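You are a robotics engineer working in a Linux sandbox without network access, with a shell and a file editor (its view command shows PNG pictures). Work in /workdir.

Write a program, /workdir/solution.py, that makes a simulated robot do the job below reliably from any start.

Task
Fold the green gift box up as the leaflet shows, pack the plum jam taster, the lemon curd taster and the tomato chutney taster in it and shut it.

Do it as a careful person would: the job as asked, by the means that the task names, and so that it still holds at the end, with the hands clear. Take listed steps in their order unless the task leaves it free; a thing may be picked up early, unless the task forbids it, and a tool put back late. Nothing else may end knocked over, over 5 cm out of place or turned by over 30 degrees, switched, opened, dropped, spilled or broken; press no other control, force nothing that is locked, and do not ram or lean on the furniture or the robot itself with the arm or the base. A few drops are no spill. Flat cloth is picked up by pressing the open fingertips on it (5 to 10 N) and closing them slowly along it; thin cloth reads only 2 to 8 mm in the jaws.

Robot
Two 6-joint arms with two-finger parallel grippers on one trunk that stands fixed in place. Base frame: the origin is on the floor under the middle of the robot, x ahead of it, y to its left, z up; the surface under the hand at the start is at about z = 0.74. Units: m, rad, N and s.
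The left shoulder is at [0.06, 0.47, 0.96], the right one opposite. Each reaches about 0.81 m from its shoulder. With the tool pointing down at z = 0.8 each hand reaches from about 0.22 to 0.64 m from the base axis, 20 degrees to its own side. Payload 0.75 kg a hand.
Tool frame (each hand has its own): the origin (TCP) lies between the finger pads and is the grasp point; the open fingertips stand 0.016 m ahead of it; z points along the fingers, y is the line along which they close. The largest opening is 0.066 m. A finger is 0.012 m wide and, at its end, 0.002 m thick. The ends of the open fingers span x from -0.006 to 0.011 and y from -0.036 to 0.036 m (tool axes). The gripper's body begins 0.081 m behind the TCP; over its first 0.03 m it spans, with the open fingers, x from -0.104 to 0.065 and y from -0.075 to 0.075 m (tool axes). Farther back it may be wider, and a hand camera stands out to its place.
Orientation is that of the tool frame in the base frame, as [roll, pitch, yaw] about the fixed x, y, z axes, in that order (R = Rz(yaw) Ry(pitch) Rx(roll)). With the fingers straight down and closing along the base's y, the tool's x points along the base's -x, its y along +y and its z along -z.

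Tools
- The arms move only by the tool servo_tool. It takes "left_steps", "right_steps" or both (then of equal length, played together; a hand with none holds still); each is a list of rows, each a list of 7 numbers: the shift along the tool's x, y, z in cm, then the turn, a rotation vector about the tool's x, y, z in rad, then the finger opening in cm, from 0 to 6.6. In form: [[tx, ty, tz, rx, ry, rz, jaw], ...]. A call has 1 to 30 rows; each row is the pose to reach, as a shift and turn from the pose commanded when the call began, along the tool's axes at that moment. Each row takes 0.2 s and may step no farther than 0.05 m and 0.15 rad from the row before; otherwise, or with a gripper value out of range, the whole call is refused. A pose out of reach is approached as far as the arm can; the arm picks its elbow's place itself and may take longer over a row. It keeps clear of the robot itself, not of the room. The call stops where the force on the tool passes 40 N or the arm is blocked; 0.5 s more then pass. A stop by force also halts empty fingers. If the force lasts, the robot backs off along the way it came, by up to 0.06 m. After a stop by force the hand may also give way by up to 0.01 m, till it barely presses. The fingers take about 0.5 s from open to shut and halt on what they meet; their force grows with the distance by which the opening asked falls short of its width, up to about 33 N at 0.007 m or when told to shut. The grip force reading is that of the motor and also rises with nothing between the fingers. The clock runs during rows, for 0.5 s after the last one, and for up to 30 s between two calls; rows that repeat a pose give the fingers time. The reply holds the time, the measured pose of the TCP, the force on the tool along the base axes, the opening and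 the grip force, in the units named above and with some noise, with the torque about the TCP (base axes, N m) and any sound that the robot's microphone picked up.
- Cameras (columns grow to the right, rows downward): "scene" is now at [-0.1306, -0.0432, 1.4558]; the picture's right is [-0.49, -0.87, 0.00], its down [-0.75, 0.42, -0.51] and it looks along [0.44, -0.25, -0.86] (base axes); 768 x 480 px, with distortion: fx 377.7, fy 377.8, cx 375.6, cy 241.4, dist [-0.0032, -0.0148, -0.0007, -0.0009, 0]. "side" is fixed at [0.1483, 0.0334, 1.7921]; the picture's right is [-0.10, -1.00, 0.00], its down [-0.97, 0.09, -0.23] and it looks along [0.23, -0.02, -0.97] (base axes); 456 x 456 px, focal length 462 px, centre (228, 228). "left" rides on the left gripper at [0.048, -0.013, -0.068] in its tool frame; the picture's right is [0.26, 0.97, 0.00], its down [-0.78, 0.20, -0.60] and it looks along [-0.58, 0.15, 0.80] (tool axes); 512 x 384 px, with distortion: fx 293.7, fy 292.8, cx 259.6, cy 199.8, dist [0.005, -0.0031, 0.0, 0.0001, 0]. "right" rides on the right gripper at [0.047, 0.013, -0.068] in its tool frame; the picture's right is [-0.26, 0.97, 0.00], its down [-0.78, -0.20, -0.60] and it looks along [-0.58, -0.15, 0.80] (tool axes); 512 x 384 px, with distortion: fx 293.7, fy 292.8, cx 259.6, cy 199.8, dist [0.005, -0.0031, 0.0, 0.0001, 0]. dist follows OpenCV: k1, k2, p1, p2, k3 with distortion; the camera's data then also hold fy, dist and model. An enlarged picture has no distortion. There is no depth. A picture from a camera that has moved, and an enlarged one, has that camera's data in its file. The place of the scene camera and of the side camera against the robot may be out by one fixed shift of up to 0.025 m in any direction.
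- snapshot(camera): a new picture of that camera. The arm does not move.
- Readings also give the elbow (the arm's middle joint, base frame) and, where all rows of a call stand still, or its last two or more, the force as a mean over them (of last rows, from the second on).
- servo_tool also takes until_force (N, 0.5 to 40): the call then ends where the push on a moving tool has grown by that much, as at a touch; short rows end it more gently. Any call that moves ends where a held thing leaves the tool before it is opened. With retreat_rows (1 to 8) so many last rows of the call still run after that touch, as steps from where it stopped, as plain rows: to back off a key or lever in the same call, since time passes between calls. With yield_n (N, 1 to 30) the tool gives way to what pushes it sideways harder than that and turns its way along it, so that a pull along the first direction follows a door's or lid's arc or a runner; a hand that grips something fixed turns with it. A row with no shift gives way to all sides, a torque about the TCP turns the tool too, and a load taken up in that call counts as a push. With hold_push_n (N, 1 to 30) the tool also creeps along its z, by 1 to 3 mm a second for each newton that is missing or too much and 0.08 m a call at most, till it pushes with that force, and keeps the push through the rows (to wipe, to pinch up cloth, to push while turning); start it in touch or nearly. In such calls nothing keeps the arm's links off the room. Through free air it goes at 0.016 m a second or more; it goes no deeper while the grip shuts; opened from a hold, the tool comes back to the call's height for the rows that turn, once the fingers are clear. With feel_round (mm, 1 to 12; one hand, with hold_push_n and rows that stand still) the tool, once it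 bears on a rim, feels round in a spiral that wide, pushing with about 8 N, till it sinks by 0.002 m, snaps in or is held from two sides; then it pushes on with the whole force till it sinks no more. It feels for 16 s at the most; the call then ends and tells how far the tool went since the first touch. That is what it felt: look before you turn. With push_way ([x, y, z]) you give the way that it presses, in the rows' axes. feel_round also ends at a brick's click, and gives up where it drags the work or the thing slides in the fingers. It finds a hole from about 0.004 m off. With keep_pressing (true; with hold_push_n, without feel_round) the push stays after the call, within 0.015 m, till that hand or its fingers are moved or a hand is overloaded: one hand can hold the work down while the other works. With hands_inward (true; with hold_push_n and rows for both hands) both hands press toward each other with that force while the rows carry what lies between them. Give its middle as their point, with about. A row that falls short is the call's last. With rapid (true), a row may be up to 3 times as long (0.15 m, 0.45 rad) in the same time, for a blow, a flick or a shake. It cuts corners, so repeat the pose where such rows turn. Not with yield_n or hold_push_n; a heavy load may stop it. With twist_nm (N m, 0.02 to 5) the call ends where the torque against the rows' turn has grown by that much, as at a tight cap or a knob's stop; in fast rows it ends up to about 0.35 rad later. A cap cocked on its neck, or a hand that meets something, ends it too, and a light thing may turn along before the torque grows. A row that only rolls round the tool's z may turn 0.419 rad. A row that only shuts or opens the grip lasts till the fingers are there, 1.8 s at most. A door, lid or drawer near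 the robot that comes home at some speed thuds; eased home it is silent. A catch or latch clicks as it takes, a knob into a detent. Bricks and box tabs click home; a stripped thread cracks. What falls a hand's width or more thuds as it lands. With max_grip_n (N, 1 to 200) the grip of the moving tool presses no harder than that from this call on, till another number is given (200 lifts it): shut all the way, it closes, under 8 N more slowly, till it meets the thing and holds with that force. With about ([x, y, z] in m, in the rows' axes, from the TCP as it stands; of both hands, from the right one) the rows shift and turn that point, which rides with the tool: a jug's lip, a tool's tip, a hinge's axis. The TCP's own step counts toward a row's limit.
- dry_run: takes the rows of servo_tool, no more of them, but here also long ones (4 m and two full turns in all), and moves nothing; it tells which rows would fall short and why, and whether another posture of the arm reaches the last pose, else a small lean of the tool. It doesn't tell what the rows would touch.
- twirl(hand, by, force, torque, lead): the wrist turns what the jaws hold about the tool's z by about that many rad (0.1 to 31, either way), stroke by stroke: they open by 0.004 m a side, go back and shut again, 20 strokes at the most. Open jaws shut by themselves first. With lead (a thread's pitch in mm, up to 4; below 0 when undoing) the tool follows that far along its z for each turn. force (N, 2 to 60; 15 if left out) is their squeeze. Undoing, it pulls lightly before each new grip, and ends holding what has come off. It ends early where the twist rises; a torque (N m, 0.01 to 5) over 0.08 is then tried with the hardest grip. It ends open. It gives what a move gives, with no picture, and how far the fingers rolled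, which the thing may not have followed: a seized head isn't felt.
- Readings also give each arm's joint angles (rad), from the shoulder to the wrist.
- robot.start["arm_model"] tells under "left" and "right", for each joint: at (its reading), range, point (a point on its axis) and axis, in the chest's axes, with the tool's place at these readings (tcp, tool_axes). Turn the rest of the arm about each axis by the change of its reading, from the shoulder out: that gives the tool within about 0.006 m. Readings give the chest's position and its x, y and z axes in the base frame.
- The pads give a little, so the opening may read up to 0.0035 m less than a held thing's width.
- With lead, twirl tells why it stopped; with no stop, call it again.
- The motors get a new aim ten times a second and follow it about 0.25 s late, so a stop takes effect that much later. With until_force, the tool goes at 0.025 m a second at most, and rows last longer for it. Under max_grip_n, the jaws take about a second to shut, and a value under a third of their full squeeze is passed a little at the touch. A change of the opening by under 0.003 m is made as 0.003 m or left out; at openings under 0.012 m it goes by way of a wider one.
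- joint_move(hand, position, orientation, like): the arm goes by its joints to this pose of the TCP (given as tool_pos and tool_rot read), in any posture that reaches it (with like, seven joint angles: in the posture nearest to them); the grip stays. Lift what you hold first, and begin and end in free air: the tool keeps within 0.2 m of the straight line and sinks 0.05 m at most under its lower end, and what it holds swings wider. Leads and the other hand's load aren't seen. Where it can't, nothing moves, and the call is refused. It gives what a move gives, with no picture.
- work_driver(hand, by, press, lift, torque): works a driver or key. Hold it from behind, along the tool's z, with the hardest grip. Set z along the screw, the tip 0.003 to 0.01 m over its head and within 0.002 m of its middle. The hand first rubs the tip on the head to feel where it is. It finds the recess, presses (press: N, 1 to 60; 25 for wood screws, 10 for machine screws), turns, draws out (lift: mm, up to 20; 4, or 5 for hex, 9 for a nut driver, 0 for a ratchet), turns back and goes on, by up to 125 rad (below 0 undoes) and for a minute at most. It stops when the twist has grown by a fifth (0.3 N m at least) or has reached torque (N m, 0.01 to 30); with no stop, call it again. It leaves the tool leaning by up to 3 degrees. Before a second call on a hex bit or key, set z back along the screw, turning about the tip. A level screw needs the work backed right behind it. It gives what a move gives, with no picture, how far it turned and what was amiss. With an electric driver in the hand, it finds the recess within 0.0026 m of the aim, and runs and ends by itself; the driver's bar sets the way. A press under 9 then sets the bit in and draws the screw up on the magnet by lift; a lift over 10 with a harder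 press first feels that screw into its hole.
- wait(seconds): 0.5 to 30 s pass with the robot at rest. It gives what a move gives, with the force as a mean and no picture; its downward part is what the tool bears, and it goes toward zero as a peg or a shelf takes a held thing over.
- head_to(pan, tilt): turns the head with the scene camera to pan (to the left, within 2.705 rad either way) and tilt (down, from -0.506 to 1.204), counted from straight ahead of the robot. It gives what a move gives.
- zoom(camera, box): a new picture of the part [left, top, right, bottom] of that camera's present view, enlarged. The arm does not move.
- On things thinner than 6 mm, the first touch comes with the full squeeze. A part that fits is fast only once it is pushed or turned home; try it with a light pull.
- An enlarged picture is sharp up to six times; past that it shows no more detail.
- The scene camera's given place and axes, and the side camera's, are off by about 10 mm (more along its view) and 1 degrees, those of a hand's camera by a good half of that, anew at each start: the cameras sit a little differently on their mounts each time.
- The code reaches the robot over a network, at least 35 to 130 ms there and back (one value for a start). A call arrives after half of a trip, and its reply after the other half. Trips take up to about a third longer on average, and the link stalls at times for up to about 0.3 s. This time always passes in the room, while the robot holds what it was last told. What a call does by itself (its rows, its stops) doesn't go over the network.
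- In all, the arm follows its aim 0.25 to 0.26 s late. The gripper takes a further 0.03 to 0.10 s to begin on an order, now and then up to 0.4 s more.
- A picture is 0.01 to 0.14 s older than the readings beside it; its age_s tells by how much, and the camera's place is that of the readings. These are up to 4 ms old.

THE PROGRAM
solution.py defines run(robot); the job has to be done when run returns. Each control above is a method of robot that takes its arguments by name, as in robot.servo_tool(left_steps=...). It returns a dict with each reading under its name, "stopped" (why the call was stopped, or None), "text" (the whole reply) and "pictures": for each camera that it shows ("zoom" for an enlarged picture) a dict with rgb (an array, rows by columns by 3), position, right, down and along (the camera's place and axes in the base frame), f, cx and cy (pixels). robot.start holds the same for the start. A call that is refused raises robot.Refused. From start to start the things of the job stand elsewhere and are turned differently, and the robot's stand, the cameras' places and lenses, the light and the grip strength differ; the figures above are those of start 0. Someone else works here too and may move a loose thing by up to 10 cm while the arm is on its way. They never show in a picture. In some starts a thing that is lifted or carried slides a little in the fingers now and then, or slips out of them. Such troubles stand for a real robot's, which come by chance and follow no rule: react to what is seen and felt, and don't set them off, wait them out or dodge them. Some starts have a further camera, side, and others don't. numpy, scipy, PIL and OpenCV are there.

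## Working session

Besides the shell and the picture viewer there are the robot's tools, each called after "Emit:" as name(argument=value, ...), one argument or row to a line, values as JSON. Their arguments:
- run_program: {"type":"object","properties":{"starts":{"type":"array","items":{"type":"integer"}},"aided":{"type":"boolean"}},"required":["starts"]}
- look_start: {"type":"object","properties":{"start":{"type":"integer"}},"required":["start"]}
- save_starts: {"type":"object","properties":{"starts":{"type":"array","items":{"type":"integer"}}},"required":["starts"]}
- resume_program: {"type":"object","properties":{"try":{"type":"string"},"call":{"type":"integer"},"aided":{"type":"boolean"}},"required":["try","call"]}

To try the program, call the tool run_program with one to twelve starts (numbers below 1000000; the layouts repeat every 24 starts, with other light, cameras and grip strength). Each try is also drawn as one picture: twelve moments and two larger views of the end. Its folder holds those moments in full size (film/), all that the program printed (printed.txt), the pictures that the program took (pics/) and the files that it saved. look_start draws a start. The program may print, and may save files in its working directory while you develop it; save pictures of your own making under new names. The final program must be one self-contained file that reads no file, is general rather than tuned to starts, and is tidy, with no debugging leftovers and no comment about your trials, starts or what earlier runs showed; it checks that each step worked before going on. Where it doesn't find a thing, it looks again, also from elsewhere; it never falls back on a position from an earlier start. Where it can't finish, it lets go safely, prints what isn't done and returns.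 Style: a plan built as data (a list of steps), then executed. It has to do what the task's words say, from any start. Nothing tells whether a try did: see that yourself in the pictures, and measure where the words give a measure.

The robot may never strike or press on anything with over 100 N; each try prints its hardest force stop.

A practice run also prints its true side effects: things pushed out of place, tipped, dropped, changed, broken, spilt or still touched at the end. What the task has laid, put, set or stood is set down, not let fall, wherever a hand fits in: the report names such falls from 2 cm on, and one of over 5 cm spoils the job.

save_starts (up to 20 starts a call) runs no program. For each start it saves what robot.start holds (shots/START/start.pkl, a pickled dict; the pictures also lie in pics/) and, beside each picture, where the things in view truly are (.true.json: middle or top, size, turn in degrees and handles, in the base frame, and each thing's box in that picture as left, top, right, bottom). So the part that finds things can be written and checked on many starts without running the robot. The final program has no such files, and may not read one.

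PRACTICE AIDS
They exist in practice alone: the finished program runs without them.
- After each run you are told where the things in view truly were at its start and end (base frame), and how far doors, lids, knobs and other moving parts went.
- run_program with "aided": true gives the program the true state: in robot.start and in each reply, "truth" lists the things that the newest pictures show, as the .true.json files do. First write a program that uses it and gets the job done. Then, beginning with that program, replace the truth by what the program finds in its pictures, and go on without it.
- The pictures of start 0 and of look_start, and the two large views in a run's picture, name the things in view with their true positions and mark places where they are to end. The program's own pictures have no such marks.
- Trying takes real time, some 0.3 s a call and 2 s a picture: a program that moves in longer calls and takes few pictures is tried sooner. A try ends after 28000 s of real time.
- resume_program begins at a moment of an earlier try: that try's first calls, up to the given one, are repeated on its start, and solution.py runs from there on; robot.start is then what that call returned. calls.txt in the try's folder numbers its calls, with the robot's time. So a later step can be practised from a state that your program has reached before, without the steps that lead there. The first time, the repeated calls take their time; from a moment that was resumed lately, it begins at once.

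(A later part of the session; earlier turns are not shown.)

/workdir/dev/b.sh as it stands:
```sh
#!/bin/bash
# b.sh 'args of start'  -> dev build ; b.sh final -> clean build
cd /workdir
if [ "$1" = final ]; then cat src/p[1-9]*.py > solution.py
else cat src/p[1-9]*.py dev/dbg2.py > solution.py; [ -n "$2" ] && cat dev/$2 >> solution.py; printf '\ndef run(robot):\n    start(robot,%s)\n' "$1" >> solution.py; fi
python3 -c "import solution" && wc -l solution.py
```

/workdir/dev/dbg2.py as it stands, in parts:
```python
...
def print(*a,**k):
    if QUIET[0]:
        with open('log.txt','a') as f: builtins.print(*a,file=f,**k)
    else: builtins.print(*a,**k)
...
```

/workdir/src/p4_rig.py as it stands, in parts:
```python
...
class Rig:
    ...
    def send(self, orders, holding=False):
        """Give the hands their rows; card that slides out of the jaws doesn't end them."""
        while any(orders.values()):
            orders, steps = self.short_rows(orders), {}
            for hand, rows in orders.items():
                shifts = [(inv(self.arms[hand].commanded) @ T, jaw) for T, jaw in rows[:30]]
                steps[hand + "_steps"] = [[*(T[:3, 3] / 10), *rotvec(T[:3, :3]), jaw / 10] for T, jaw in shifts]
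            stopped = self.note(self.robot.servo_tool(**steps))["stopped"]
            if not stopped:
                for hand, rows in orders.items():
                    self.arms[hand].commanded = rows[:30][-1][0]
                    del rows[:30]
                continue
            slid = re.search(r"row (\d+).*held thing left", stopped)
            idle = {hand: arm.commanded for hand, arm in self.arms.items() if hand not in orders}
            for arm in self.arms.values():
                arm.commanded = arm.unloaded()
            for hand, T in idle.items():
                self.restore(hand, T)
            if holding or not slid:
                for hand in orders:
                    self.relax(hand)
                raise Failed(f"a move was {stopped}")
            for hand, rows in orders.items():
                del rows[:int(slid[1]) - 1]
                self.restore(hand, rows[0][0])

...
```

View /workdir/dev/j.png

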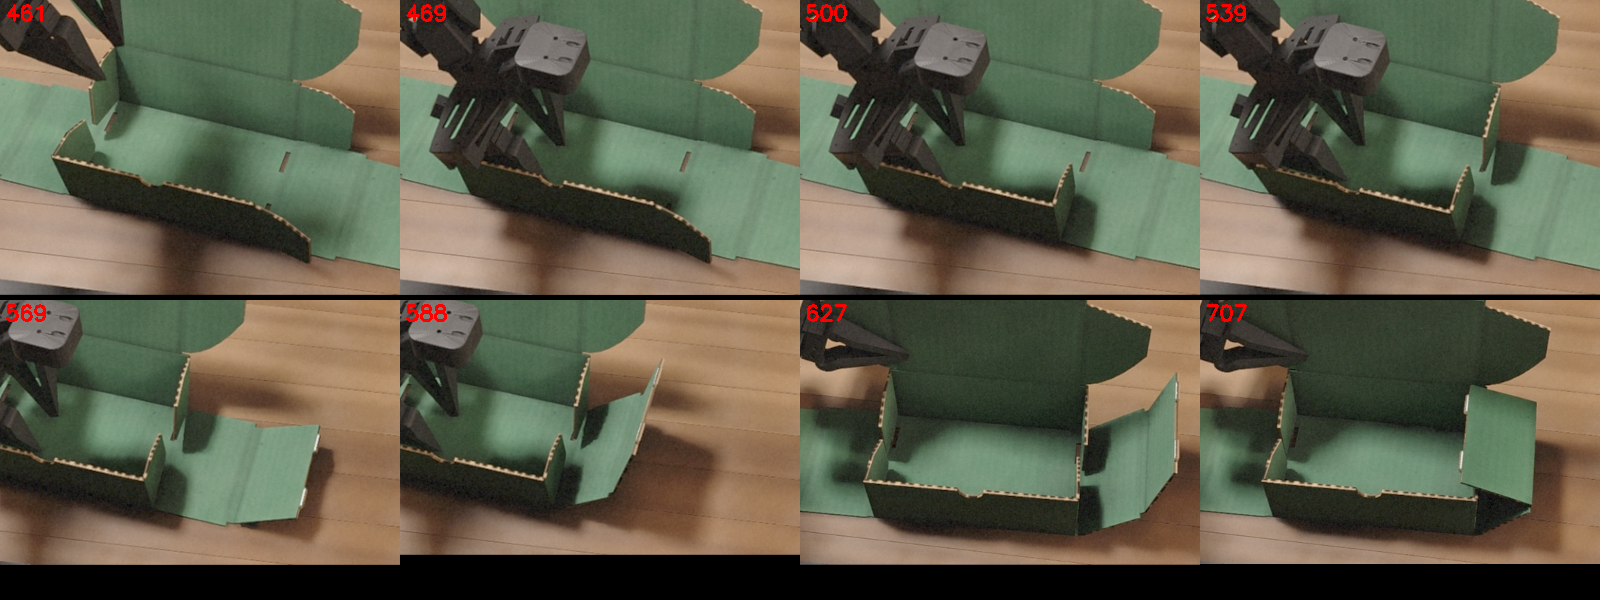

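```bash
cd /workdir && dev/b.sh 'stop="lift the rim of the left side wall",attempts=2' && cat dev/tr.sh dev/lg.sh dev/tq.sh; sed -n 1,60p src/p3_box.py
```

```text
2332 solution.py
#!/bin/bash
awk -v a=$2 -v b=$3 '$1>=a && $1<=b' /workdir/runs/$1/trace.txt | sed 's/^\([0-9]*\) \([a-z_]\{1,8\}\)[a-z_]*:[0-9]*/\1 \2/; s/ p0,0,0//g; s/-0\([, ]\)/0\1/g' | cut -c1-${4:-140}
#!/bin/bash
# lg.sh run [from call] : compact log
f=/workdir/runs/$1/log.txt
awk -v from=${2:-0} '/^#/{n=substr($1,2)+0} n>=from' $f | grep -v '^  s[0-9]* .*q[0-9.]* $' | grep -v "FAILED [0-9]* \[\]" | sed 's/\/nan//g; s/ degrees//g; s/ crease stands at//g; s/^Could not [^:]*:/  ->/; s/^#\([0-9]*\) t[0-9]* /#\1 /; s/^  s\([0-9]*\) \[[^]]*\] [-0-9]* /  s\1 /; s/ the / /g' | cut -c1-130
#!/bin/bash
dev/tr.sh $1 $2 $3 300 | sed 's/ [LR]|F[0-9]* m[-0-9,]*//; s/ box[-0-9,]*//' | cut -c1-${4:-120}


# ---------------------------------------------------------------- the box

CARD = 3.0
JAR_WIDTH, JAR_HEIGHT = 43.0, 38.0
LEFT, RIGHT = 1, -1


class Panel:
    """A piece of the blank, in the flat blank's frame: u toward the lid, v to the left, z up."""

    def __init__(self, parent, point, axis, outline):
        self.parent, self.axis = parent, np.array(axis, float)
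        self.point = np.array([*point, CARD / 2])
        outline = np.array(outline, float)
        after = np.roll(outline, -1, 0)
        area = np.sum(outline[:, 0] * after[:, 1] - outline[:, 1] * after[:, 0])
        self.outline = outline if area > 0 else outline[::-1]


def both_sides(half):
    return half + [(u, -v) for u, v in half[::-1]]


def make_panels():
    panels = {
        "floor": Panel(None, (0, 0), (0, 0, 0), both_sides([(-56.5, 93.2), (56.5, 93.2)])),
        "front": Panel("floor", (-56.5, 0), (0, 1, 0), both_sides(
            [(-110.7, 2.5), (-113.5, 7.2), (-120.5, 10), (-120.5, 90), (-56.5, 90)])),
        "back": Panel("floor", (56.5, 0), (0, -1, 0), both_sides([(56.5, 90), (121.6, 90)])),
        "lid": Panel("back", (121.6, 0), (0, -1, 0), both_sides([(121.6, 82.2), (230.7, 82.2)])),
        "flap": Panel("lid", (230.7, 0), (0, -1, 0), both_sides(
            [(230.7, 77), (267.7, 77), (276, 75.3), (283.3, 70.6), (288, 63.4), (289.7, 55)])),
    }
    for side, name in ((LEFT, "left "), (RIGHT, "right ")):
        def add(key, parent, v, outline):
            panels[name + key] = Panel(parent, (0, side * v), (side, 0, 0), [(a, side * b) for a, b in outline])

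        add("front ear", "front", 90,
            [(-118.5, 90), (-116.5, 117), (-102, 141.5), (-63.5, 141.5), (-60, 138), (-60, 90)])
        add("back ear", "back", 90, [(119.5, 90), (117.5, 117), (103, 141.5), (63.5, 141.5), (60, 138), (60, 90)])
        add("outer", "floor", 93.2, [(-57.5, 93.2), (-57.5, 158.3), (57.5, 158.3), (57.5, 93.2)])
        add("top", name + "outer", 158.3, [(-53.5, 158.3), (-53.5, 165.1), (53.5, 165.1), (53.5, 158.3)])
        add("inner", name + "top", 165.1, [(-53.5, 165.1), (-51.3, 226.7), (51.3, 226.7), (53.5, 165.1)])
        add("wing", "lid", 82.2, [(124, 82.2), (125, 90), (129, 100), (136, 110), (146, 120), (159, 130),
                                  (170, 137.5), (204.5, 137.5), (224.5, 82.2)])
    return panels


PANELS = make_panels()


def frame(name, angles):
    """Where a panel has gone from its place in the flat blank, with the creases at these angles."""
    panel = PANELS[name]
    if panel.parent is None:
        return np.eye(4)
    return frame(panel.parent, angles) @ hinged(panel.point, panel.axis, angles.get(name, 0.0))
```

Emit:
run_program(
  starts=[145,169],
  aided=true,
)

```text
start 145: the program ran to its end; ended at 948 s after 618 calls; force stops 0; side effects: gift lid is still touched; picture: runs/109_start145/film.png
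truly, at the start (base frame, m): green gift box middle [0.363, 0.147, 0.741], turned -58.0 degrees; plum jam taster middle [0.5, -0.157, 0.764], turned 157.0 degrees; green gift box inside top [0.367, 0.149, 0.743], turned -58.0 degrees; lemon curd taster middle [0.475, -0.215, 0.764], turned 157.0 degrees; tomato chutney taster middle [0.45, -0.273, 0.764], turned 157.0 degrees; green gift box front wall middle [0.288, 0.101, 0.741], turned to 0.0 degrees (shut 90.0, open 0.0); green gift box right front ear middle [0.349, 0.003, 0.741], turned to -0.0 degrees (shut 90.0, open 0.0); taster tray middle [0.475, -0.215, 0.746], turned 157.0 degrees; green gift box right outer wall middle [0.429, 0.04, 0.741], turned to -0.0 degrees (shut 90.0, open 0.0); green gift box left front ear middle [0.228, 0.199, 0.741], turned to -0.0 degrees (shut 90.0, open 0.0); green gift box back wall middle [0.439, 0.194, 0.741], turned to -0.0 degrees (shut 90.0, open 0.0); green gift box right wall top middle [0.448, 0.009, 0.741], turned to 0.0 degrees (shut 90.0, open 0.0); green gift box left outer wall middle [0.297, 0.254, 0.741], turned to -0.0 degrees (shut 90.0, open 0.0); green gift box right back ear middle [0.498, 0.095, 0.741], turned to 0.0 degrees (shut 90.0, open 0.0); green gift box right inner wall middle [0.466, -0.021, 0.741], turned to 0.0 degrees (shut 90.0, open 0.0); green gift box left wall top middle [0.278, 0.285, 0.741], turned to 0.0 degrees (shut 90.0, open 0.0)
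truly, at the end (base frame, m): green gift box middle [0.319, 0.123, 0.742], turned -91.0 degrees; plum jam taster middle [0.5, -0.157, 0.764], turned 157.0 degrees; green gift box inside top [0.323, 0.122, 0.743], turned -91.0 degrees; lemon curd taster middle [0.475, -0.215, 0.764], turned 157.0 degrees; tomato chutney taster middle [0.45, -0.273, 0.764], turned 157.0 degrees; green gift box left lid wing middle [0.382, 0.227, 0.862], turned to 1.2 degrees (shut 90.0, open 0.0); green gift box left back ear middle [0.354, 0.211, 0.773], turned to 91.2 degrees (shut 90.0, open 0.0); green gift box lid middle [0.38, 0.121, 0.861], turned to -0.1 degrees (shut 90.0, open 0.0); green gift box back wall middle [0.377, 0.121, 0.774], turned to 88.0 degrees (shut 90.0, open 0.0); green gift box left front ear middle [0.289, 0.212, 0.773], turned to 92.4 degrees (shut 90.0, open 0.0); green gift box left outer wall middle [0.322, 0.248, 0.742], turned to 0.1 degrees (shut 90.0, open 0.0); green gift box left wall top middle [0.323, 0.284, 0.742], turned to 0.7 degrees (shut 90.0, open 0.0); green gift box tuck flap middle [0.383, 0.121, 0.945], turned to -0.0 degrees (shut 90.0, open 0.0); green gift box front wall middle [0.261, 0.124, 0.774], turned to 88.0 degrees (shut 90.0, open 0.0); green gift box left inner wall middle [0.324, 0.32, 0.742], turned to 0.0 degrees (shut 90.0, open 0.0); green gift box right wall top middle [0.317, 0.032, 0.807], turned to 89.8 degrees (shut 90.0, open 0.0)
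truly, parts that move: green gift box front wall turns from 90 (shut) to 0 (open) degrees: 0 at the start, 0 to 143.9 on the way, 88 at the end; green gift box right front ear turns from 90 (shut) to 0 (open) degrees: -0 at the start, -20.7 to 160.1 on the way, 89.5 at the end; green gift box right outer wall turns from 90 (shut) to 0 (open) degrees: -0 at the start, -0 to 90.6 on the way, 89.6 at the end; green gift box left front ear turns from 90 (shut) to 0 (open) degrees: -0 at the start, -21.4 to 157.7 on the way, 92.4 at the end; green gift box back wall turns from 90 (shut) to 0 (open) degrees: -0 at the start, -0 to 134.4 on the way, 88 at the end; green gift box right wall top turns from 90 (shut) to 0 (open) degrees: 0 at the start, 0 to 99.2 on the way, 89.8 at the end; green gift box left outer wall turns from 90 (shut) to 0 (open) degrees: -0 at the start, -0 to 3 on the way, 0.1 at the end; green gift box right back ear turns from 90 (shut) to 0 (open) degrees: 0 at the start, -0.2 to 146.1 on the way, 89.5 at the end

start 169: the program ran to its end; ended at 815 s after 493 calls; force stops 0; side effects: none; picture: runs/109_start169/film.png
truly, at the start (base frame, m): green gift box middle [0.363, 0.147, 0.741], turned -58.0 degrees; plum jam taster middle [0.5, -0.157, 0.764], turned 157.0 degrees; green gift box inside top [0.367, 0.149, 0.743], turned -58.0 degrees; lemon curd taster middle [0.475, -0.215, 0.764], turned 157.0 degrees; tomato chutney taster middle [0.45, -0.273, 0.764], turned 157.0 degrees; taster tray middle [0.475, -0.215, 0.746], turned 157.0 degrees; green gift box front wall middle [0.288, 0.101, 0.741], turned to 0.0 degrees (shut 90.0, open 0.0); green gift box right front ear middle [0.349, 0.003, 0.741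], turned to -0.0 degrees (shut 90.0, open 0.0); green gift box left front ear middle [0.228, 0.199, 0.741], turned to -0.0 degrees (shut 90.0, open 0.0); green gift box right inner wall middle [0.466, -0.021, 0.741], turned to 0.0 degrees (shut 90.0, open 0.0); green gift box right outer wall middle [0.429, 0.04, 0.741], turned to -0.0 degrees (shut 90.0, open 0.0); green gift box left outer wall middle [0.297, 0.255, 0.741], turned to -0.0 degrees (shut 90.0, open 0.0); green gift box right wall top middle [0.448, 0.009, 0.741], turned to 0.0 degrees (shut 90.0, open 0.0); green gift box back wall middle [0.439, 0.194, 0.741], turned to -0.0 degrees (shut 90.0, open 0.0); green gift box left wall top middle [0.278, 0.285, 0.741], turned to 0.0 degrees (shut 90.0, open 0.0); green gift box right back ear middle [0.498, 0.095, 0.741], turned to 0.0 degrees (shut 90.0, open 0.0)
truly, at the end (base frame, m): green gift box middle [0.356, 0.23, 0.741], turned -98.0 degrees; plum jam taster middle [0.5, -0.157, 0.764], turned 157.0 degrees; green gift box inside top [0.36, 0.23, 0.743], turned -98.0 degrees; lemon curd taster middle [0.475, -0.215, 0.764], turned 157.0 degrees; tomato chutney taster middle [0.45, -0.273, 0.764], turned 157.0 degrees; green gift box left lid wing middle [0.458, 0.323, 0.857], turned to 1.3 degrees (shut 90.0, open 0.0); green gift box left inner wall middle [0.383, 0.425, 0.742], turned to 0.0 degrees (shut 90.0, open 0.0); green gift box left front ear middle [0.332, 0.322, 0.776], turned to 94.4 degrees (shut 90.0, open 0.0); green gift box tuck flap middle [0.467, 0.215, 0.937], turned to 0.0 degrees (shut 90.0, open 0.0); green gift box left wall top middle [0.379, 0.391, 0.742], turned to 0.8 degrees (shut 90.0, open 0.0); green gift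 box left back ear middle [0.408, 0.312, 0.778], turned to 93.6 degrees (shut 90.0, open 0.0); green gift box left outer wall middle [0.374, 0.355, 0.742], turned to 0.2 degrees (shut 90.0, open 0.0); green gift box lid middle [0.444, 0.218, 0.857], turned to -0.9 degrees (shut 90.0, open 0.0); green gift box front wall middle [0.295, 0.239, 0.773], turned to 81.3 degrees (shut 90.0, open 0.0); green gift box back wall middle [0.421, 0.221, 0.773], turned to 74.8 degrees (shut 90.0, open 0.0); green gift box right lid wing middle [0.429, 0.113, 0.857], turned to 1.3 degrees (shut 90.0, open 0.0)
truly, parts that move: green gift box front wall turns from 90 (shut) to 0 (open) degrees: 0 at the start, 0 to 147.6 on the way, 81.3 at the end; green gift box right front ear turns from 90 (shut) to 0 (open) degrees: -0 at the start, -30.1 to 158.6 on the way, 94.5 at the end; green gift box left front ear turns from 90 (shut) to 0 (open) degrees: -0 at the start, -30.4 to 159.8 on the way, 94.4 at the end; green gift box right inner wall turns from 90 (shut) to 0 (open) degrees: 0 at the start, -0.4 to 9 on the way, 0.2 at the end; green gift box right outer wall turns from 90 (shut) to 0 (open) degrees: -0 at the start, -0 to 2.1 on the way, -0 at the end; green gift box left outer wall turns from 90 (shut) to 0 (open) degrees: -0 at the start, -0 to 3.1 on the way, 0.2 at the end; green gift box right wall top turns from 90 (shut) to 0 (open) degrees: 0 at the start, -0.3 to 8.9 on the way, 0 at the end; green gift box back wall turns from 90 (shut) to 0 (open) degrees: -0 at the start, -0 to 132.7 on the way, 74.8 at the end
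UNDONE 493 815.4 lift the rim of the right side wall
```

```bash
cd /workdir; dev/lg.sh 109_start145 440; dev/tq.sh 109_start145 575 618 150; echo; dev/lg.sh 109_start169 420; dev/tq.sh 109_start169 432 493 130; sed -n 571,612p runs/108_start145/calls.txt | tr '\n' ';' | sed 's/servo_tool/s/g; s/ s / /g'
```

```text
#469 lift rim of right side wall
  s493 err[10 -4]-1 q0.67 row=1/0 riw=5 rwt=8
#493 raise right side wall
  s507 err[10 -3]-1 q0.61 row=46/45
#507 roll right side wall in
  STOP 580 row 3 (right hand): slid
  STOP 596 row 3 (right hand): slid
  HEARD 605 click, click
  s618 err[ 9 -4]-1 q0.51 rwt=90/90 row=90 riw=90
halted 618
575 roll_sid R[5,-74,28] m1.9,1.5,2.6 p0,1,-4 F1,-3,5 w41
576 roll_sid R[5,-74,28] m1.4,1.2,1.6 p0,0,-4 F2,-1,4 w41
577 roll_sid R[5,-78,23] m1.5,2.1,2.7 F0,-4,2 w35 riw=51 rfe=92
578 roll_sid R[5,-78,23] m1.5,2.1,2.7 p0,-1,-1 F-1,-2,4 w35
579 roll_sid R[5,-78,23] m-0.2,0.5,-0.2 p-1,-1,-1 F-1,-4,2 w34 riw=54
580 roll_sid R[5,-81,18] m0.4,1.6,3.2 F0,2,0 w29 riw=60 rfe=91
581 restore R[5,-81,18] m0.5,1.7,3.3 F0,1,2 w29
582 restore R[5,-81,18] m0.6,1.3,3.3 F1,4,0 w27
583 roll_sid R[5,-81,18] m0.5,1.1,3.1 F0,4,-1 w27
584 roll_sid R[5,-84,18] m0.4,1.5,3.6 F-1,3,1 w22 riw=76 rwt=88
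585 roll_sid R[5,-87,18] m0.5,-0.2,4.4 F-1,2,1 w10 riw=109 rwt=69
586 roll_sid R[5,-89,18] m0.9,1.2,4.4 F0,4,0 w8 riw=111
587 limit_gr R[5,-89,18] m0.9,1.2,4.9 F0,4,0 w8
588 roll_sid R[5,-89,18] m0.8,1.2,4.7 F0,4,0 w8
589 roll_sid R[5,-90,16] m0.8,1.7,6.6 p0,0,-4 F-2,-4,12 w8
590 roll_sid R[5,-90,13] m0.8,1.7,9.6 p0,0,-8 F-3,-7,19 w8
591 roll_sid R[5,-90,10] m0.8,2.0,12.5 p0,0,-12 F-4,-7,23 w8
592 roll_sid R[5,-90,10] m1.1,0.6,-0.8 F-1,-3,2 w20 riw=109
593 limit_gr R[5,-90,10] m1.2,0.9,-1.2 F-1,-3,1 w20
594 roll_sid R[5,-81,18] m0.9,1.4,0.6 F-1,-6,1 w28
595 roll_sid R[5,-84,18] m1.2,0.1,-0.6 F1,5,-2 w21 riw=96 rwt=74
596 roll_sid R[5,-87,18] m1.7,-1.0,0.5 F1,3,-1 w10 riw=110 rwt=69
597 restore R[5,-87,18] m2.0,-0.9,0.7 F0,0,0 w10
598 restore R[5,-87,18] m2.0,-1.1,0.6 F1,3,0 w10
599 roll_sid R[5,-87,18] m2.0,-1.2,0.5 F1,2,0 w10
600 roll_sid R[5,-89,18] m1.5,0.6,0.7 F2,6,0 w8 rwt=71
601 limit_gr R[5,-89,18] m1.5,0.7,1.2 F2,6,0 w8
602 roll_sid R[5,-89,18] m1.4,0.5,0.9 F1,5,0 w8
603 roll_sid R[5,-90,16] m1.5,1.0,2.7 p0,0,-4 F0,1,11 w8
604 roll_sid R[5,-90,13] m1.8,0.9,5.4 p0,0,-8 F-1,-3,16 w8
605 roll_sid R[5,-90,10] m-0.9,0.3,-2.8 p0,0,-12 F2,2,8 w9 riw=98 rwt=82
606 roll_sid R[5,-90,10] m1.7,-0.2,-1.8 F-1,-3,1 w20
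607 limit_gr R[5,-90,10] m1.8,-0.1,-1.7 F-1,-4,1 w20
608 roll_sid R[5,-90,13] m2.6,-1.0,-0.1 F1,2,-2 w28
609 roll_sid R[5,-88,80] m2.3,-0.4,-1.8 F-1,-3,0 w4
610 roll_sid R[5,-88,80] m2.0,0.9,4.6 F0,0,-2 w4
611 roll_sid R[5,-88,80] m-1.8,0.4,-0.6 F1,1,1 w4
612 roll_sid R[5,-88,80] m1.0,-1.6,-3.2 F-1,-4,0 w4
613 roll_sid R[5,-88,72] m-1.8,-2.4,-3.0 p0,0,-24 F1,0,28 w4 riw=90 rwt=91
614 roll_sid R[5,-88,72] m-1.7,-2.4,-2.6 p0,0,-24 F3,0,27 w4
615 roll_sid R[-28,-90,135] m-0.3,1.4,-0.1 F1,1,-2 w4
616 perform R[-28,-90,135] m-26.7,-117.5,76.5 F1,4,0 w4 fw=88 bw=88
617 perform

#432 lift rim of right side wall
  s456 err[11 -4]-1 q0.80 row=1/1 riw=-8 rwt=6
  -> right inner -8, right top 6, right outer 1.
  s459 err[10 -4]-1 q0.76 rbe=88 riw=-6 rwt=5 row=0
#459 lift rim of right side wall (try 2)
  s490 err[11 -4]-1 q0.81 row=0/-0 riw=-6 rwt=5
  -> right inner -6, right top 5, right outer 0.
  s493 err[10 -4]-1 q0.76 rbe=88 riw=-6 rwt=6 row=-0
433 lift_rim R[77,-720,301] m-114.0,402.8,-90.3 F-1,-4,-1 w55
434 lift_rim R[-37,-318,210] m41.0,109.5,-97.0 F-3,-5,0 w55
435 feel_tab R[5,-201,11] m0.6,0.3,1.2 F1,0,1 w66
436 feel_tab R[5,-201,11] m-0.3,0.6,-0.5 F2,6,-2 w66
437 feel_tab R[5,-201,3] m-1.4,-1.0,0.8 F0,-3,7 w66
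438 feel_tab R[5,-201,0] m-1.2,-0.9,3.2 F-1,-3,10 w66
439 seat R[5,-200,7] m-0.7,0.5,1.3 F1,-1,-2 w66
440 seat R[5,-200,7] m-0.1,1.0,1.7 F-2,-4,1 w66
441 seat R[5,-200,7] m-0.6,-1.1,-2.5 F2,6,-2 w66
442 seat R[5,-200,7] m-0.5,0.3,0.4 F-1,-2,-1 w66
443 seat R[5,-194,4] m-0.0,0.9,0.4 p0,5,0 F-1,-15,2 w66
444 lift_rim R[5,-191,26] m0.5,0.1,-3.6 p0,5,-2 F1,-6,-1 w66 riw=8 rwt=8
445 lift_rim R[5,-191,26] m0.0,1.2,-1.4 p0,5,-2 F1,-6,-1 w66
446 lift_rim R[5,-200,11] m-1.4,0.6,-0.3 F1,6,-2 w66 riw=0 rwt=-0
447 seat R[5,-200,7] m0.2,0.9,1.3 F0,1,2 w66
448 seat R[5,-200,7] m-0.4,-0.0,-0.5 F-1,0,1 w66
449 seat R[5,-194,4] m-0.5,1.7,0.7 p0,4,0 F0,-7,4 w66
450 lift_rim R[5,-189,22] m-0.4,-4.2,-6.2 p0,3,-1 F1,-5,-2 w66 rwt=2 row=2
451 lift_rim R[5,-162,55] m-1.9,0.3,-1.2 p0,1,-2 F-1,-6,0 w66 rwt=-0
452 lift_rim R[5,-162,55] m-1.8,1.0,-1.1 p0,1,-2 F-2,-6,0 w66
453 lift_rim R[5,-203,92] m-0.2,0.3,-1.0 F0,0,-2 w66
454 perform R[5,-203,92] m-45.6,-114.5,75.5 F1,4,0 w66
455 perform
457 release L[-6,36,143] m0.9,0.5,-0.5 F0,0,-1 w40
458 release
461 take L[-74,255,302] m68.5,-213.3,-160.7 F1,0,2 w40
463 take L[-5,38,123] m0.7,-0.4,1.4 F1,0,2 w40
464 take L[-5,38,123] m-1.2,0.3,-1.1 F-1,1,1 w40
465 take L[-5,38,123] m-1.2,0.6,-2.2 F-1,1,-2 w40
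466 take L[-5,38,123] m1.2,-0.2,0.7 F0,0,-2 w40
467 take L[-5,30,15] m0.5,0.4,0.7 F0,0,0 w40
468 take L[-5,30,5] m0.2,-0.5,1.0 p0,0,-18 F-2,-2,24 w40 row=0
469 take L[-5,30,5] m-0.1,-0.6,1.0 p0,0,-20 F-3,-1,28 w40
471 lift_rim R[67,-722,305] m-105.7,407.0,-93.4 F-2,-3,-1 w66
472 lift_rim R[-39,-315,212] m42.9,107.1,-98.4 F-2,-6,1 w66
473 feel_tab R[5,-201,11] m-0.4,0.2,0.3 F0,0,2 w66
474 feel_tab R[5,-201,3] m-0.0,-0.3,1.0 F-1,-2,8 w66
475 feel_tab R[5,-201,0] m0.1,-0.3,3.5 F0,-2,9 w66
476 seat R[5,-200,7] m0.4,0.4,0.7 F0,-1,-2 w66
477 seat R[5,-194,4] m-14.6,16.2,7.2 p0,7,0 F0,-2,0 w66
478 lift_rim R[5,-191,27] m-14.6,14.6,5.1 p0,6,-2 F1,1,-2 w66
479 lift_rim R[5,-191,27] m-14.3,15.4,9.4 p0,6,-2 F0,-1,-1 w66
480 lift_rim R[5,-200,12] m-1.2,-0.0,-2.8 F2,6,-2 w66
481 seat R[5,-200,7] m-1.0,-1.3,-0.9 F0,0,0 w66
482 seat R[5,-200,7] m-0.6,-0.2,-0.3 F-1,-4,1 w66
483 seat R[5,-194,4] m-0.9,0.8,0.4 p0,4,0 F-1,-10,3 w66
484 lift_rim R[5,-189,22] m-0.5,-4.9,-6.7 p0,3,-1 F-1,-5,-3 w66 rwt=2
485 lift_rim R[5,-162,55] m-2.0,0.0,-0.5 p0,1,-2 F-2,-6,1 w66 rwt=0
486 lift_rim R[5,-162,55] m-2.0,0.7,-0.0 p0,1,-2 F-2,-6,0 w66
487 lift_rim R[5,-203,92] m1.9,-0.7,-0.8 F0,0,-2 w66
488 perform R[5,-203,92] m-46.0,-113.2,77.2 F1,3,0 w66
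489 perform
491 release L[-6,38,143] m-0.6,-0.2,0.4 F0,-1,-2 w40
492 release
571 910.9 zoom;572 914.2 joint_move;573 915.5 s;574 916.3 s;575 917.2 s;576 918.0 s;577 920.5 s;578 922.4 s;579 923.2 s;580 924.1 s;581 924.9 s;582 926.6 s;583 927.5 s;584 928.9 s;585 929.7 s;586 930.8 s;587 932.1 s;588 932.9 s;589 933.7 s;590 934.5 s;591 936.3 s;592 937.1 s;593 938.3 s;594 939.1 s;595 940.0 s;596 941.3 s;597 942.6 s;598 943.5 s;599 944.3 s;600 945.7 s;601 947.5 s;602 948.3 joint_move;603 949.1 joint_move;604 950.0 s;605 951.7 s;606 952.9 s;607 954.2 s;608 955.9 wait;609 956.9 s;610 958.4 s;611 959.5 s;612 961.3 s;
```

```bash
cd /workdir && grep -h -E "cal |jars" runs/109_start145/log.txt runs/109_start169/log.txt; for d in $(ls -d runs/* | sort -V); do n=${d##*start}; if [ $((n%24)) = 1 ] && [ -f $d/log.txt ]; then echo $d $(grep -h "cal " $d/log.txt | sed 's/.*\] \[/[/' | tr '\n' ' '); fi; done | tail -8; dev/tq.sh 109_start145 474 574 130 | grep -E "rwt|riw|row|roll_sid" | cut -c1-110; echo; for d in $(ls -d runs/10[0-4]_* runs/9[5-9]_* | sort -V); do [ -f $d/log.txt ] && echo ${d#runs/} $(grep -h "cal " $d/log.txt | tail -1| sed 's/.*\] \[/[/'); done | awk 'NF>1' | tail -26 | paste - - 
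```

```text
  cal [360, 251, 173, 164, 143, 182, 189, 232, 204, 219, 100] [  3.7 -10.    0. ] -1.3
  jars {'p': [4, -6], 'l': [3, -5], 't': [2, -4]} {}
  cal [330, 200, 202, 167, 176, 122, 211, 195, 212, 249, 99] [ 9.5 -5.5  0. ] -0.5
  jars {'p': [5, -5], 'l': [4, -4], 't': [3, -3]} {}
  cal [360, 236, 166, 155, 145, 201, 175, 271, 167, 214, 91] [  4.5 -10.2   0. ] -1.3
  jars {'p': [5, -6], 'l': [4, -5], 't': [3, -4]} {}
  cal [332, 188, 198, 174, 193, 120, 205, 208, 208, 248, 101] [10.1 -5.8  0. ] -1.0
  jars {'p': [5, -5], 'l': [4, -4], 't': [3, -3]} {}
runs/093_start1 [ 5.7 -10.8 0.2] -1.4 [10. -4.9 0.5] -0.7
runs/094_start1 [ 5.5 -9.6 0.5] -1.4 [10.2 -5.4 0.8] -0.5
runs/096_start1 [ 3.7 -8.9 0. ] -1.3 [ 9.1 -5.6 0. ] -0.4
runs/100_start1 [ 4.7 -10. 0. ] -1.3
runs/101_start1 [ 3.9 -9.1 0. ] -1.3 [ 8.5 -5.6 0. ] -0.9
runs/109_start145 [ 3.7 -10. 0. ] -1.3 [ 9.5 -5.5 0. ] -0.5
runs/109_start169 [ 4.5 -10.2 0. ] -1.3 [10.1 -5.8 0. ] -1.0
481 lift_rim R[5,-191,27] m0.7,0.9,-0.2 p0,5,-2 F0,-9,0 w65 riw=10 rwt=10
483 lift_rim R[5,-200,11] m-0.1,0.3,-0.7 F2,6,-2 w64 riw=1 rwt=1
487 lift_rim R[5,-189,22] m0.3,-4.3,-6.1 p0,3,-1 F-1,-4,-3 w65 rwt=2 row=2
488 lift_rim R[5,-162,55] m2.3,-1.6,-3.0 p0,1,-2 F-2,-9,2 w64 riw=21 rwt=18 row=11
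490 lift_rim R[5,-203,92] m1.4,0.3,1.0 F0,0,-2 w64 riw=8 rwt=7
491 perform R[5,-203,92] m-46.2,-112.6,77.5 F2,4,0 w64 row=0
499 raise_si R[5,-209,35] m1.0,-0.4,0.7 F1,-1,-1 w0 riw=16 rwt=14 row=7
500 raise_si R[5,-185,67] m0.8,0.4,-0.1 p0,1,-1 F0,-2,-2 w9 riw=24 rwt=26 row=17
501 raise_si R[5,-157,85] m1.7,0.0,-0.4 p0,0,0 F-1,-6,2 w35 riw=23 row=42
502 raise_si R[5,-128,89] m-1.1,1.4,-0.5 p-1,-2,1 F-2,-5,1 w55 riw=17 rwt=20 row=68
503 raise_si R[5,-104,89] m-1.3,-0.1,-0.0 p-1,-4,2 F-2,-6,1 w58 row=80 rbe=87
504 raise_si R[5,-104,89] m-1.0,0.8,0.8 p-1,-4,2 F-1,-5,1 w58 rwt=18 row=82
505 raise_si R[5,-204,153] m-0.5,1.2,1.5 F0,0,-1 w29 riw=10 rwt=11 rbe=85
506 perform row=45
526 haul L[-71,34,155] m-0.9,-0.9,1.5 F0,0,-2 w36 row=43 fw=86
546 roll_sid R[9,-618,304] m-13.9,409.5,-170.9 F0,0,1 w29
547 roll_sid R[5,-196,65] m-1.2,-0.4,-0.2 F-1,-2,2 w29
548 roll_sid R[5,-196,65] m0.6,0.6,0.6 F-1,-3,1 w29
549 roll_sid R[5,-196,65] m0.5,-0.1,-0.3 F1,2,-3 w29
550 roll_sid R[5,-146,81] m0.0,0.0,-2.1 F-1,-4,1 w35 row=62
551 roll_sid R[5,-146,81] m-0.1,-0.1,-2.6 p-2,-3,3 F-1,-3,1 w35
552 roll_sid R[5,-146,81] m-0.2,0.0,-2.4 p-2,-4,4 F0,-2,0 w35
553 roll_sid R[5,-146,81] m-0.2,0.1,-2.4 p-2,-4,4 F0,-2,0 w35
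554 roll_sid R[5,-121,71] m0.9,-1.0,-1.3 F-1,-3,2 w41 row=79 rbe=88
555 roll_sid R[5,-100,68] m-2.6,-0.1,-2.2 p0,2,-1 F-2,-8,4 w40 riw=17 rwt=26 row=91 rbe=94 l=1
556 roll_sid R[5,-100,68] m-2.6,1.4,-1.6 p0,2,-1 F-2,-8,3 w40 rwt=28
557 roll_sid R[5,-100,68] m-2.5,2.0,-1.1 p-1,-1,2 F-2,-5,3 w40
558 roll_sid R[5,-100,68] m-2.6,2.1,-1.1 p-2,-3,2 F-2,-4,3 w41
559 roll_sid R[5,-92,63] m-2.4,-0.6,-2.3 p0,2,-5 F-1,-6,5 w41 riw=19 rwt=56
560 roll_sid R[5,-92,63] m-2.7,-0.1,-2.8 p1,2,-4 F-1,-7,5 w41 rwt=59
561 roll_sid R[5,-92,63] m-2.7,1.6,-1.4 p1,2,-3 F0,-4,4 w41
562 roll_sid R[5,-92,63] m-2.6,1.5,-1.9 p0,-1,-1 F-2,-2,3 w41
563 roll_sid R[5,-83,64] m-1.5,-1.1,-2.2 p0,0,-5 F-1,-4,4 w30 rwt=74 rbe=90
564 roll_sid R[5,-83,64] m-1.2,-0.1,-2.2 p1,1,-5 F-2,-7,5 w30
565 roll_sid R[5,-83,64] m-1.3,0.5,-2.4 p0,0,-3 F-3,-5,6 w30
566 roll_sid R[5,-83,64] m-1.5,-0.0,-2.8 p-1,-3,-1 F-1,-3,4 w30
567 roll_sid R[5,-81,56] m-0.3,-3.0,-1.9 p0,-2,-5 F-2,-3,6 w30 riw=21 rwt=97
568 roll_sid R[5,-81,56] m0.1,-1.9,-1.9 p1,0,-5 F-2,-4,3 w29
569 roll_sid R[5,-81,56] m1.1,0.0,-1.5 p1,1,-5 F-2,-4,4 w30 riw=17
570 roll_sid R[5,-81,46] m2.4,-0.8,4.0 p0,-2,-2 F-2,-3,6 w30 riw=31 rwt=98
571 roll_sid R[5,-81,46] m2.2,-0.7,2.5 p1,0,-5 F-1,-3,6 w30 riw=33
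572 roll_sid R[5,-81,46] m1.2,1.0,1.0 p1,1,-6 F1,0,4 w30
573 roll_sid R[5,-74,28] m2.1,1.2,5.3 F-2,-7,6 w41 riw=37
574 roll_sid R[5,-74,28] m2.1,1.2,3.0 p0,1,-3 F-1,-7,6 w41 riw=39

101_start10 [-2.5 -0.8 0. ] -0.5	101_start12 [-1.9 1.9 0. ] -0.6
101_start13 [ 1.2 -0.4 0. ] -0.5	101_start16 [0.4 5.5 0. ] 1.1
102_start0 [-1.6 1.2 0. ] -0.2	102_start2 [3.5 2.1 0. ] 0.1
102_start5 [-4.8 2.2 0. ] 0.2	102_start6 [3.6 0.8 0. ] 0.2
102_start11 [-2.1 1.4 0. ] 0.5	102_start12 [-1.1 3.9 0. ] -0.1
102_start13 [ 0.9 -0.1 0. ] -0.5	102_start14 [-7.4 2.7 0. ] 0.1
103_start0 [-1.6 0.8 0. ] -0.1	103_start2 [3.7 2.7 0. ] 0.0
103_start5 [-3.1 1.1 0. ] -0.2	103_start6 [4.6 1.1 0. ] -0.2
103_start15 [-6.5 -1.5 0. ] -0.0	103_start17 [-7.9 1.9 0. ] -0.2
104_start28 [ 0.6 -1.3 0. ] 0.2	104_start31 [0.8 3.8 0. ] 1.0
104_start32 [-4.2 1. 0. ] 0.6	104_start42 [-2.1 0.9 0. ] -0.4
104_start43 [-0.4 0.1 0. ] -0.6	104_start44 [-1.4 2.1 0. ] -0.3
104_start45 [ 1.1 -0.9 0. ] 0.1	104_start46 [ 2.9 -4.1 0. ] -0.6ls: cannot access 'runs/9[5-9]_*': No such file or directory
```

```bash
cd /workdir && cat > solution.py <<'E'
import numpy as np
def run(robot):
    s=robot.start
    r=robot.snapshot(camera="scene")
    j=r["pictures"]["scene"]; p=np.array([0.325,0.04,0.79])-j["position"]; z=p@j["along"]
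    c=(j["cx"]+j["f"]*(p@j["right"])/z, j["cy"]+j["f"]*(p@j["down"])/z)
    r2=robot.zoom(camera="scene",box=[c[0]-64,c[1]-40,c[0]+64,c[1]+40])
    r3=robot.snapshot(camera="right")
    t={x["name"]:x for q in (r,r2,r3) for x in q.get("truth",[])}
    print({k[15:]:v["now"] for k,v in t.items() if "now" in v and ("right" in k or "front" in k or "back w" in k)})
    print(t["green gift box"]["centre"],t["green gift box"]["yaw"],t["green gift box"].get("tilt"))
    print({k:np.round(s[k],4).tolist() for k in ("right_tool_pos","right_force","right_width") if k in s})
E
```

```text
(no output)
```

Emit:
resume_program(
  try="108_start145",
  call=585,
  aided=true,
)

```text
start 145: the program ran to its end; ended at 930 s after 3 calls; force stops 0; side effects: gift lid is still touched; gift right inner is still touched; picture: runs/110_start145/film.png
truly, at the start (base frame, m): green gift box middle [0.363, 0.147, 0.741], turned -58.0 degrees; plum jam taster middle [0.5, -0.157, 0.764], turned 157.0 degrees; green gift box inside top [0.367, 0.149, 0.743], turned -58.0 degrees; lemon curd taster middle [0.475, -0.215, 0.764], turned 157.0 degrees; tomato chutney taster middle [0.45, -0.273, 0.764], turned 157.0 degrees; green gift box front wall middle [0.288, 0.101, 0.741], turned to 0.0 degrees (shut 90.0, open 0.0); green gift box right front ear middle [0.349, 0.003, 0.741], turned to -0.0 degrees (shut 90.0, open 0.0); taster tray middle [0.475, -0.215, 0.746], turned 157.0 degrees; green gift box right outer wall middle [0.429, 0.04, 0.741], turned to -0.0 degrees (shut 90.0, open 0.0); green gift box left front ear middle [0.228, 0.199, 0.741], turned to -0.0 degrees (shut 90.0, open 0.0); green gift box back wall middle [0.439, 0.194, 0.741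], turned to -0.0 degrees (shut 90.0, open 0.0); green gift box right wall top middle [0.448, 0.009, 0.741], turned to 0.0 degrees (shut 90.0, open 0.0); green gift box left outer wall middle [0.297, 0.254, 0.741], turned to -0.0 degrees (shut 90.0, open 0.0); green gift box right back ear middle [0.498, 0.095, 0.741], turned to 0.0 degrees (shut 90.0, open 0.0); green gift box right inner wall middle [0.466, -0.021, 0.741], turned to 0.0 degrees (shut 90.0, open 0.0); green gift box left wall top middle [0.278, 0.285, 0.741], turned to 0.0 degrees (shut 90.0, open 0.0)
truly, at the end (base frame, m): green gift box middle [0.33, 0.127, 0.741], turned -89.0 degrees; plum jam taster middle [0.5, -0.157, 0.764], turned 157.0 degrees; green gift box inside top [0.334, 0.127, 0.743], turned -89.0 degrees; lemon curd taster middle [0.475, -0.215, 0.764], turned 157.0 degrees; tomato chutney taster middle [0.45, -0.273, 0.764], turned 157.0 degrees; green gift box right wall top middle [0.332, 0.036, 0.81], turned to 28.0 degrees (shut 90.0, open 0.0); green gift box left lid wing middle [0.389, 0.234, 0.861], turned to 1.2 degrees (shut 90.0, open 0.0); green gift box right inner wall middle [0.331, 0.068, 0.805], turned to 74.5 degrees (shut 90.0, open 0.0); green gift box right outer wall middle [0.332, 0.034, 0.774], turned to 90.4 degrees (shut 90.0, open 0.0); green gift box right front ear middle [0.3, 0.037, 0.773], turned to 92.8 degrees (shut 90.0, open 0.0); green gift box right back ear middle [0.365, 0.038, 0.774], turned to 90.1 degrees (shut 90.0, open 0.0); green gift box left back ear middle [0.362, 0.218, 0.774], turned to 89.2 degrees (shut 90.0, open 0.0); green gift box right lid wing middle [0.393, 0.022, 0.862], turned to 1.3 degrees (shut 90.0, open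 0.0); green gift box lid middle [0.392, 0.128, 0.861], turned to 1.5 degrees (shut 90.0, open 0.0); green gift box back wall middle [0.388, 0.128, 0.774], turned to 86.8 degrees (shut 90.0, open 0.0); green gift box left front ear middle [0.296, 0.215, 0.773], turned to 92.7 degrees (shut 90.0, open 0.0)
truly, parts that move: green gift box front wall turns from 90 (shut) to 0 (open) degrees: 0 at the start, 0 to 147.2 on the way, 88.2 at the end; green gift box right front ear turns from 90 (shut) to 0 (open) degrees: -0 at the start, -28.5 to 156.2 on the way, 92.8 at the end; green gift box right outer wall turns from 90 (shut) to 0 (open) degrees: -0 at the start, -0 to 90.4 on the way, 90.4 at the end; green gift box left front ear turns from 90 (shut) to 0 (open) degrees: -0 at the start, -28.9 to 157.4 on the way, 92.7 at the end; green gift box back wall turns from 90 (shut) to 0 (open) degrees: -0 at the start, -0 to 132.4 on the way, 86.8 at the end; green gift box right wall top turns from 90 (shut) to 0 (open) degrees: 0 at the start, -0.2 to 28.1 on the way, 28 at the end; green gift box left outer wall turns from 90 (shut) to 0 (open) degrees: -0 at the start, -0 to 2.9 on the way, 0.2 at the end; green gift box right back ear turns from 90 (shut) to 0 (open) degrees: 0 at the start, 0 to 146.7 on the way, 90.1 at the end
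{'right wall top': 28.0, 'right inner wall': 74.5, 'right outer wall': 90.4, 'right front ear': 92.8, 'right back ear': 90.1, 'right lid wing': 1.3, 'back wall': 86.8, 'left front ear': 92.7}
[0.33, 0.127, 0.741] -89.0 0
{'right_tool_pos': [0.3316, 0.0348, 0.815], 'right_force': [-1.8, -4.3, 4.2], 'right_width': 0.0299}
```

Emit:
resume_program(
  try="108_start145",
  call=576,
  aided=true,
)

```text
start 145: the program ran to its end; ended at 918 s after 3 calls; force stops 0; side effects: gift lid is still touched; picture: runs/111_start145/film.png
truly, at the start (base frame, m): green gift box middle [0.363, 0.147, 0.741], turned -58.0 degrees; plum jam taster middle [0.5, -0.157, 0.764], turned 157.0 degrees; green gift box inside top [0.367, 0.149, 0.743], turned -58.0 degrees; lemon curd taster middle [0.475, -0.215, 0.764], turned 157.0 degrees; tomato chutney taster middle [0.45, -0.273, 0.764], turned 157.0 degrees; green gift box front wall middle [0.288, 0.101, 0.741], turned to 0.0 degrees (shut 90.0, open 0.0); green gift box right front ear middle [0.349, 0.003, 0.741], turned to -0.0 degrees (shut 90.0, open 0.0); taster tray middle [0.475, -0.215, 0.746], turned 157.0 degrees; green gift box right outer wall middle [0.429, 0.04, 0.741], turned to -0.0 degrees (shut 90.0, open 0.0); green gift box left front ear middle [0.228, 0.199, 0.741], turned to -0.0 degrees (shut 90.0, open 0.0); green gift box back wall middle [0.439, 0.194, 0.741], turned to -0.0 degrees (shut 90.0, open 0.0); green gift box right wall top middle [0.448, 0.009, 0.741], turned to 0.0 degrees (shut 90.0, open 0.0); green gift box left outer wall middle [0.297, 0.254, 0.741], turned to -0.0 degrees (shut 90.0, open 0.0); green gift box right back ear middle [0.498, 0.095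, 0.741], turned to 0.0 degrees (shut 90.0, open 0.0); green gift box right inner wall middle [0.466, -0.021, 0.741], turned to 0.0 degrees (shut 90.0, open 0.0); green gift box left wall top middle [0.278, 0.285, 0.741], turned to 0.0 degrees (shut 90.0, open 0.0)
truly, at the end (base frame, m): green gift box middle [0.331, 0.126, 0.742], turned -89.0 degrees; plum jam taster middle [0.5, -0.157, 0.764], turned 157.0 degrees; green gift box inside top [0.335, 0.126, 0.743], turned -89.0 degrees; lemon curd taster middle [0.475, -0.215, 0.764], turned 157.0 degrees; tomato chutney taster middle [0.45, -0.273, 0.764], turned 157.0 degrees; green gift box left lid wing middle [0.389, 0.234, 0.861], turned to 1.2 degrees (shut 90.0, open 0.0); green gift box right inner wall middle [0.335, -0.03, 0.819], turned to 33.1 degrees (shut 90.0, open 0.0); green gift box right wall top middle [0.334, -0.019, 0.786], turned to 1.4 degrees (shut 90.0, open 0.0); green gift box left back ear middle [0.362, 0.217, 0.774], turned to 89.2 degrees (shut 90.0, open 0.0); green gift box lid middle [0.393, 0.128, 0.861], turned to 1.8 degrees (shut 90.0, open 0.0); green gift box right outer wall middle [0.334, 0.008, 0.763], turned to 40.1 degrees (shut 90.0, open 0.0); green gift box back wall middle [0.389, 0.128, 0.774], turned to 86.6 degrees (shut 90.0, open 0.0); green gift box left front ear middle [0.296, 0.214, 0.773], turned to 92.7 degrees (shut 90.0, open 0.0); green gift box right lid wing middle [0.395, 0.022, 0.862], turned to 1.3 degrees (shut 90.0, open 0.0); green gift box left outer wall middle [0.328, 0.252, 0.742], turned to 0.2 degrees (shut 90.0, open 0.0); green gift box right back ear middle [0.366, 0.036, 0.774], turned to 86.7 degrees (shut 90.0, open 0.0)
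truly, parts that move: green gift box front wall turns from 90 (shut) to 0 (open) degrees: 0 at the start, 0 to 147.2 on the way, 88.2 at the end; green gift box right front ear turns from 90 (shut) to 0 (open) degrees: -0 at the start, -28.5 to 156.2 on the way, 92.8 at the end; green gift box right outer wall turns from 90 (shut) to 0 (open) degrees: -0 at the start, -0 to 74.7 on the way, 40.1 at the end; green gift box left front ear turns from 90 (shut) to 0 (open) degrees: -0 at the start, -28.9 to 157.4 on the way, 92.7 at the end; green gift box back wall turns from 90 (shut) to 0 (open) degrees: -0 at the start, -0 to 132.4 on the way, 86.6 at the end; green gift box right wall top turns from 90 (shut) to 0 (open) degrees: 0 at the start, -0.2 to 11.6 on the way, 1.4 at the end; green gift box left outer wall turns from 90 (shut) to 0 (open) degrees: -0 at the start, -0 to 2.9 on the way, 0.2 at the end; green gift box right back ear turns from 90 (shut) to 0 (open) degrees: 0 at the start, 0 to 146.7 on the way, 86.7 at the end
{'right inner wall': 33.1, 'right wall top': 1.4, 'right outer wall': 40.1, 'back wall': 86.5, 'left front ear': 92.7, 'right lid wing': 1.3, 'right back ear': 86.7}
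[0.331, 0.126, 0.742] -89.0 0
{'right_tool_pos': [0.3358, -0.0731, 0.8171], 'right_force': [0.9, 2.1, -2.7], 'right_width': 0.0292}
```

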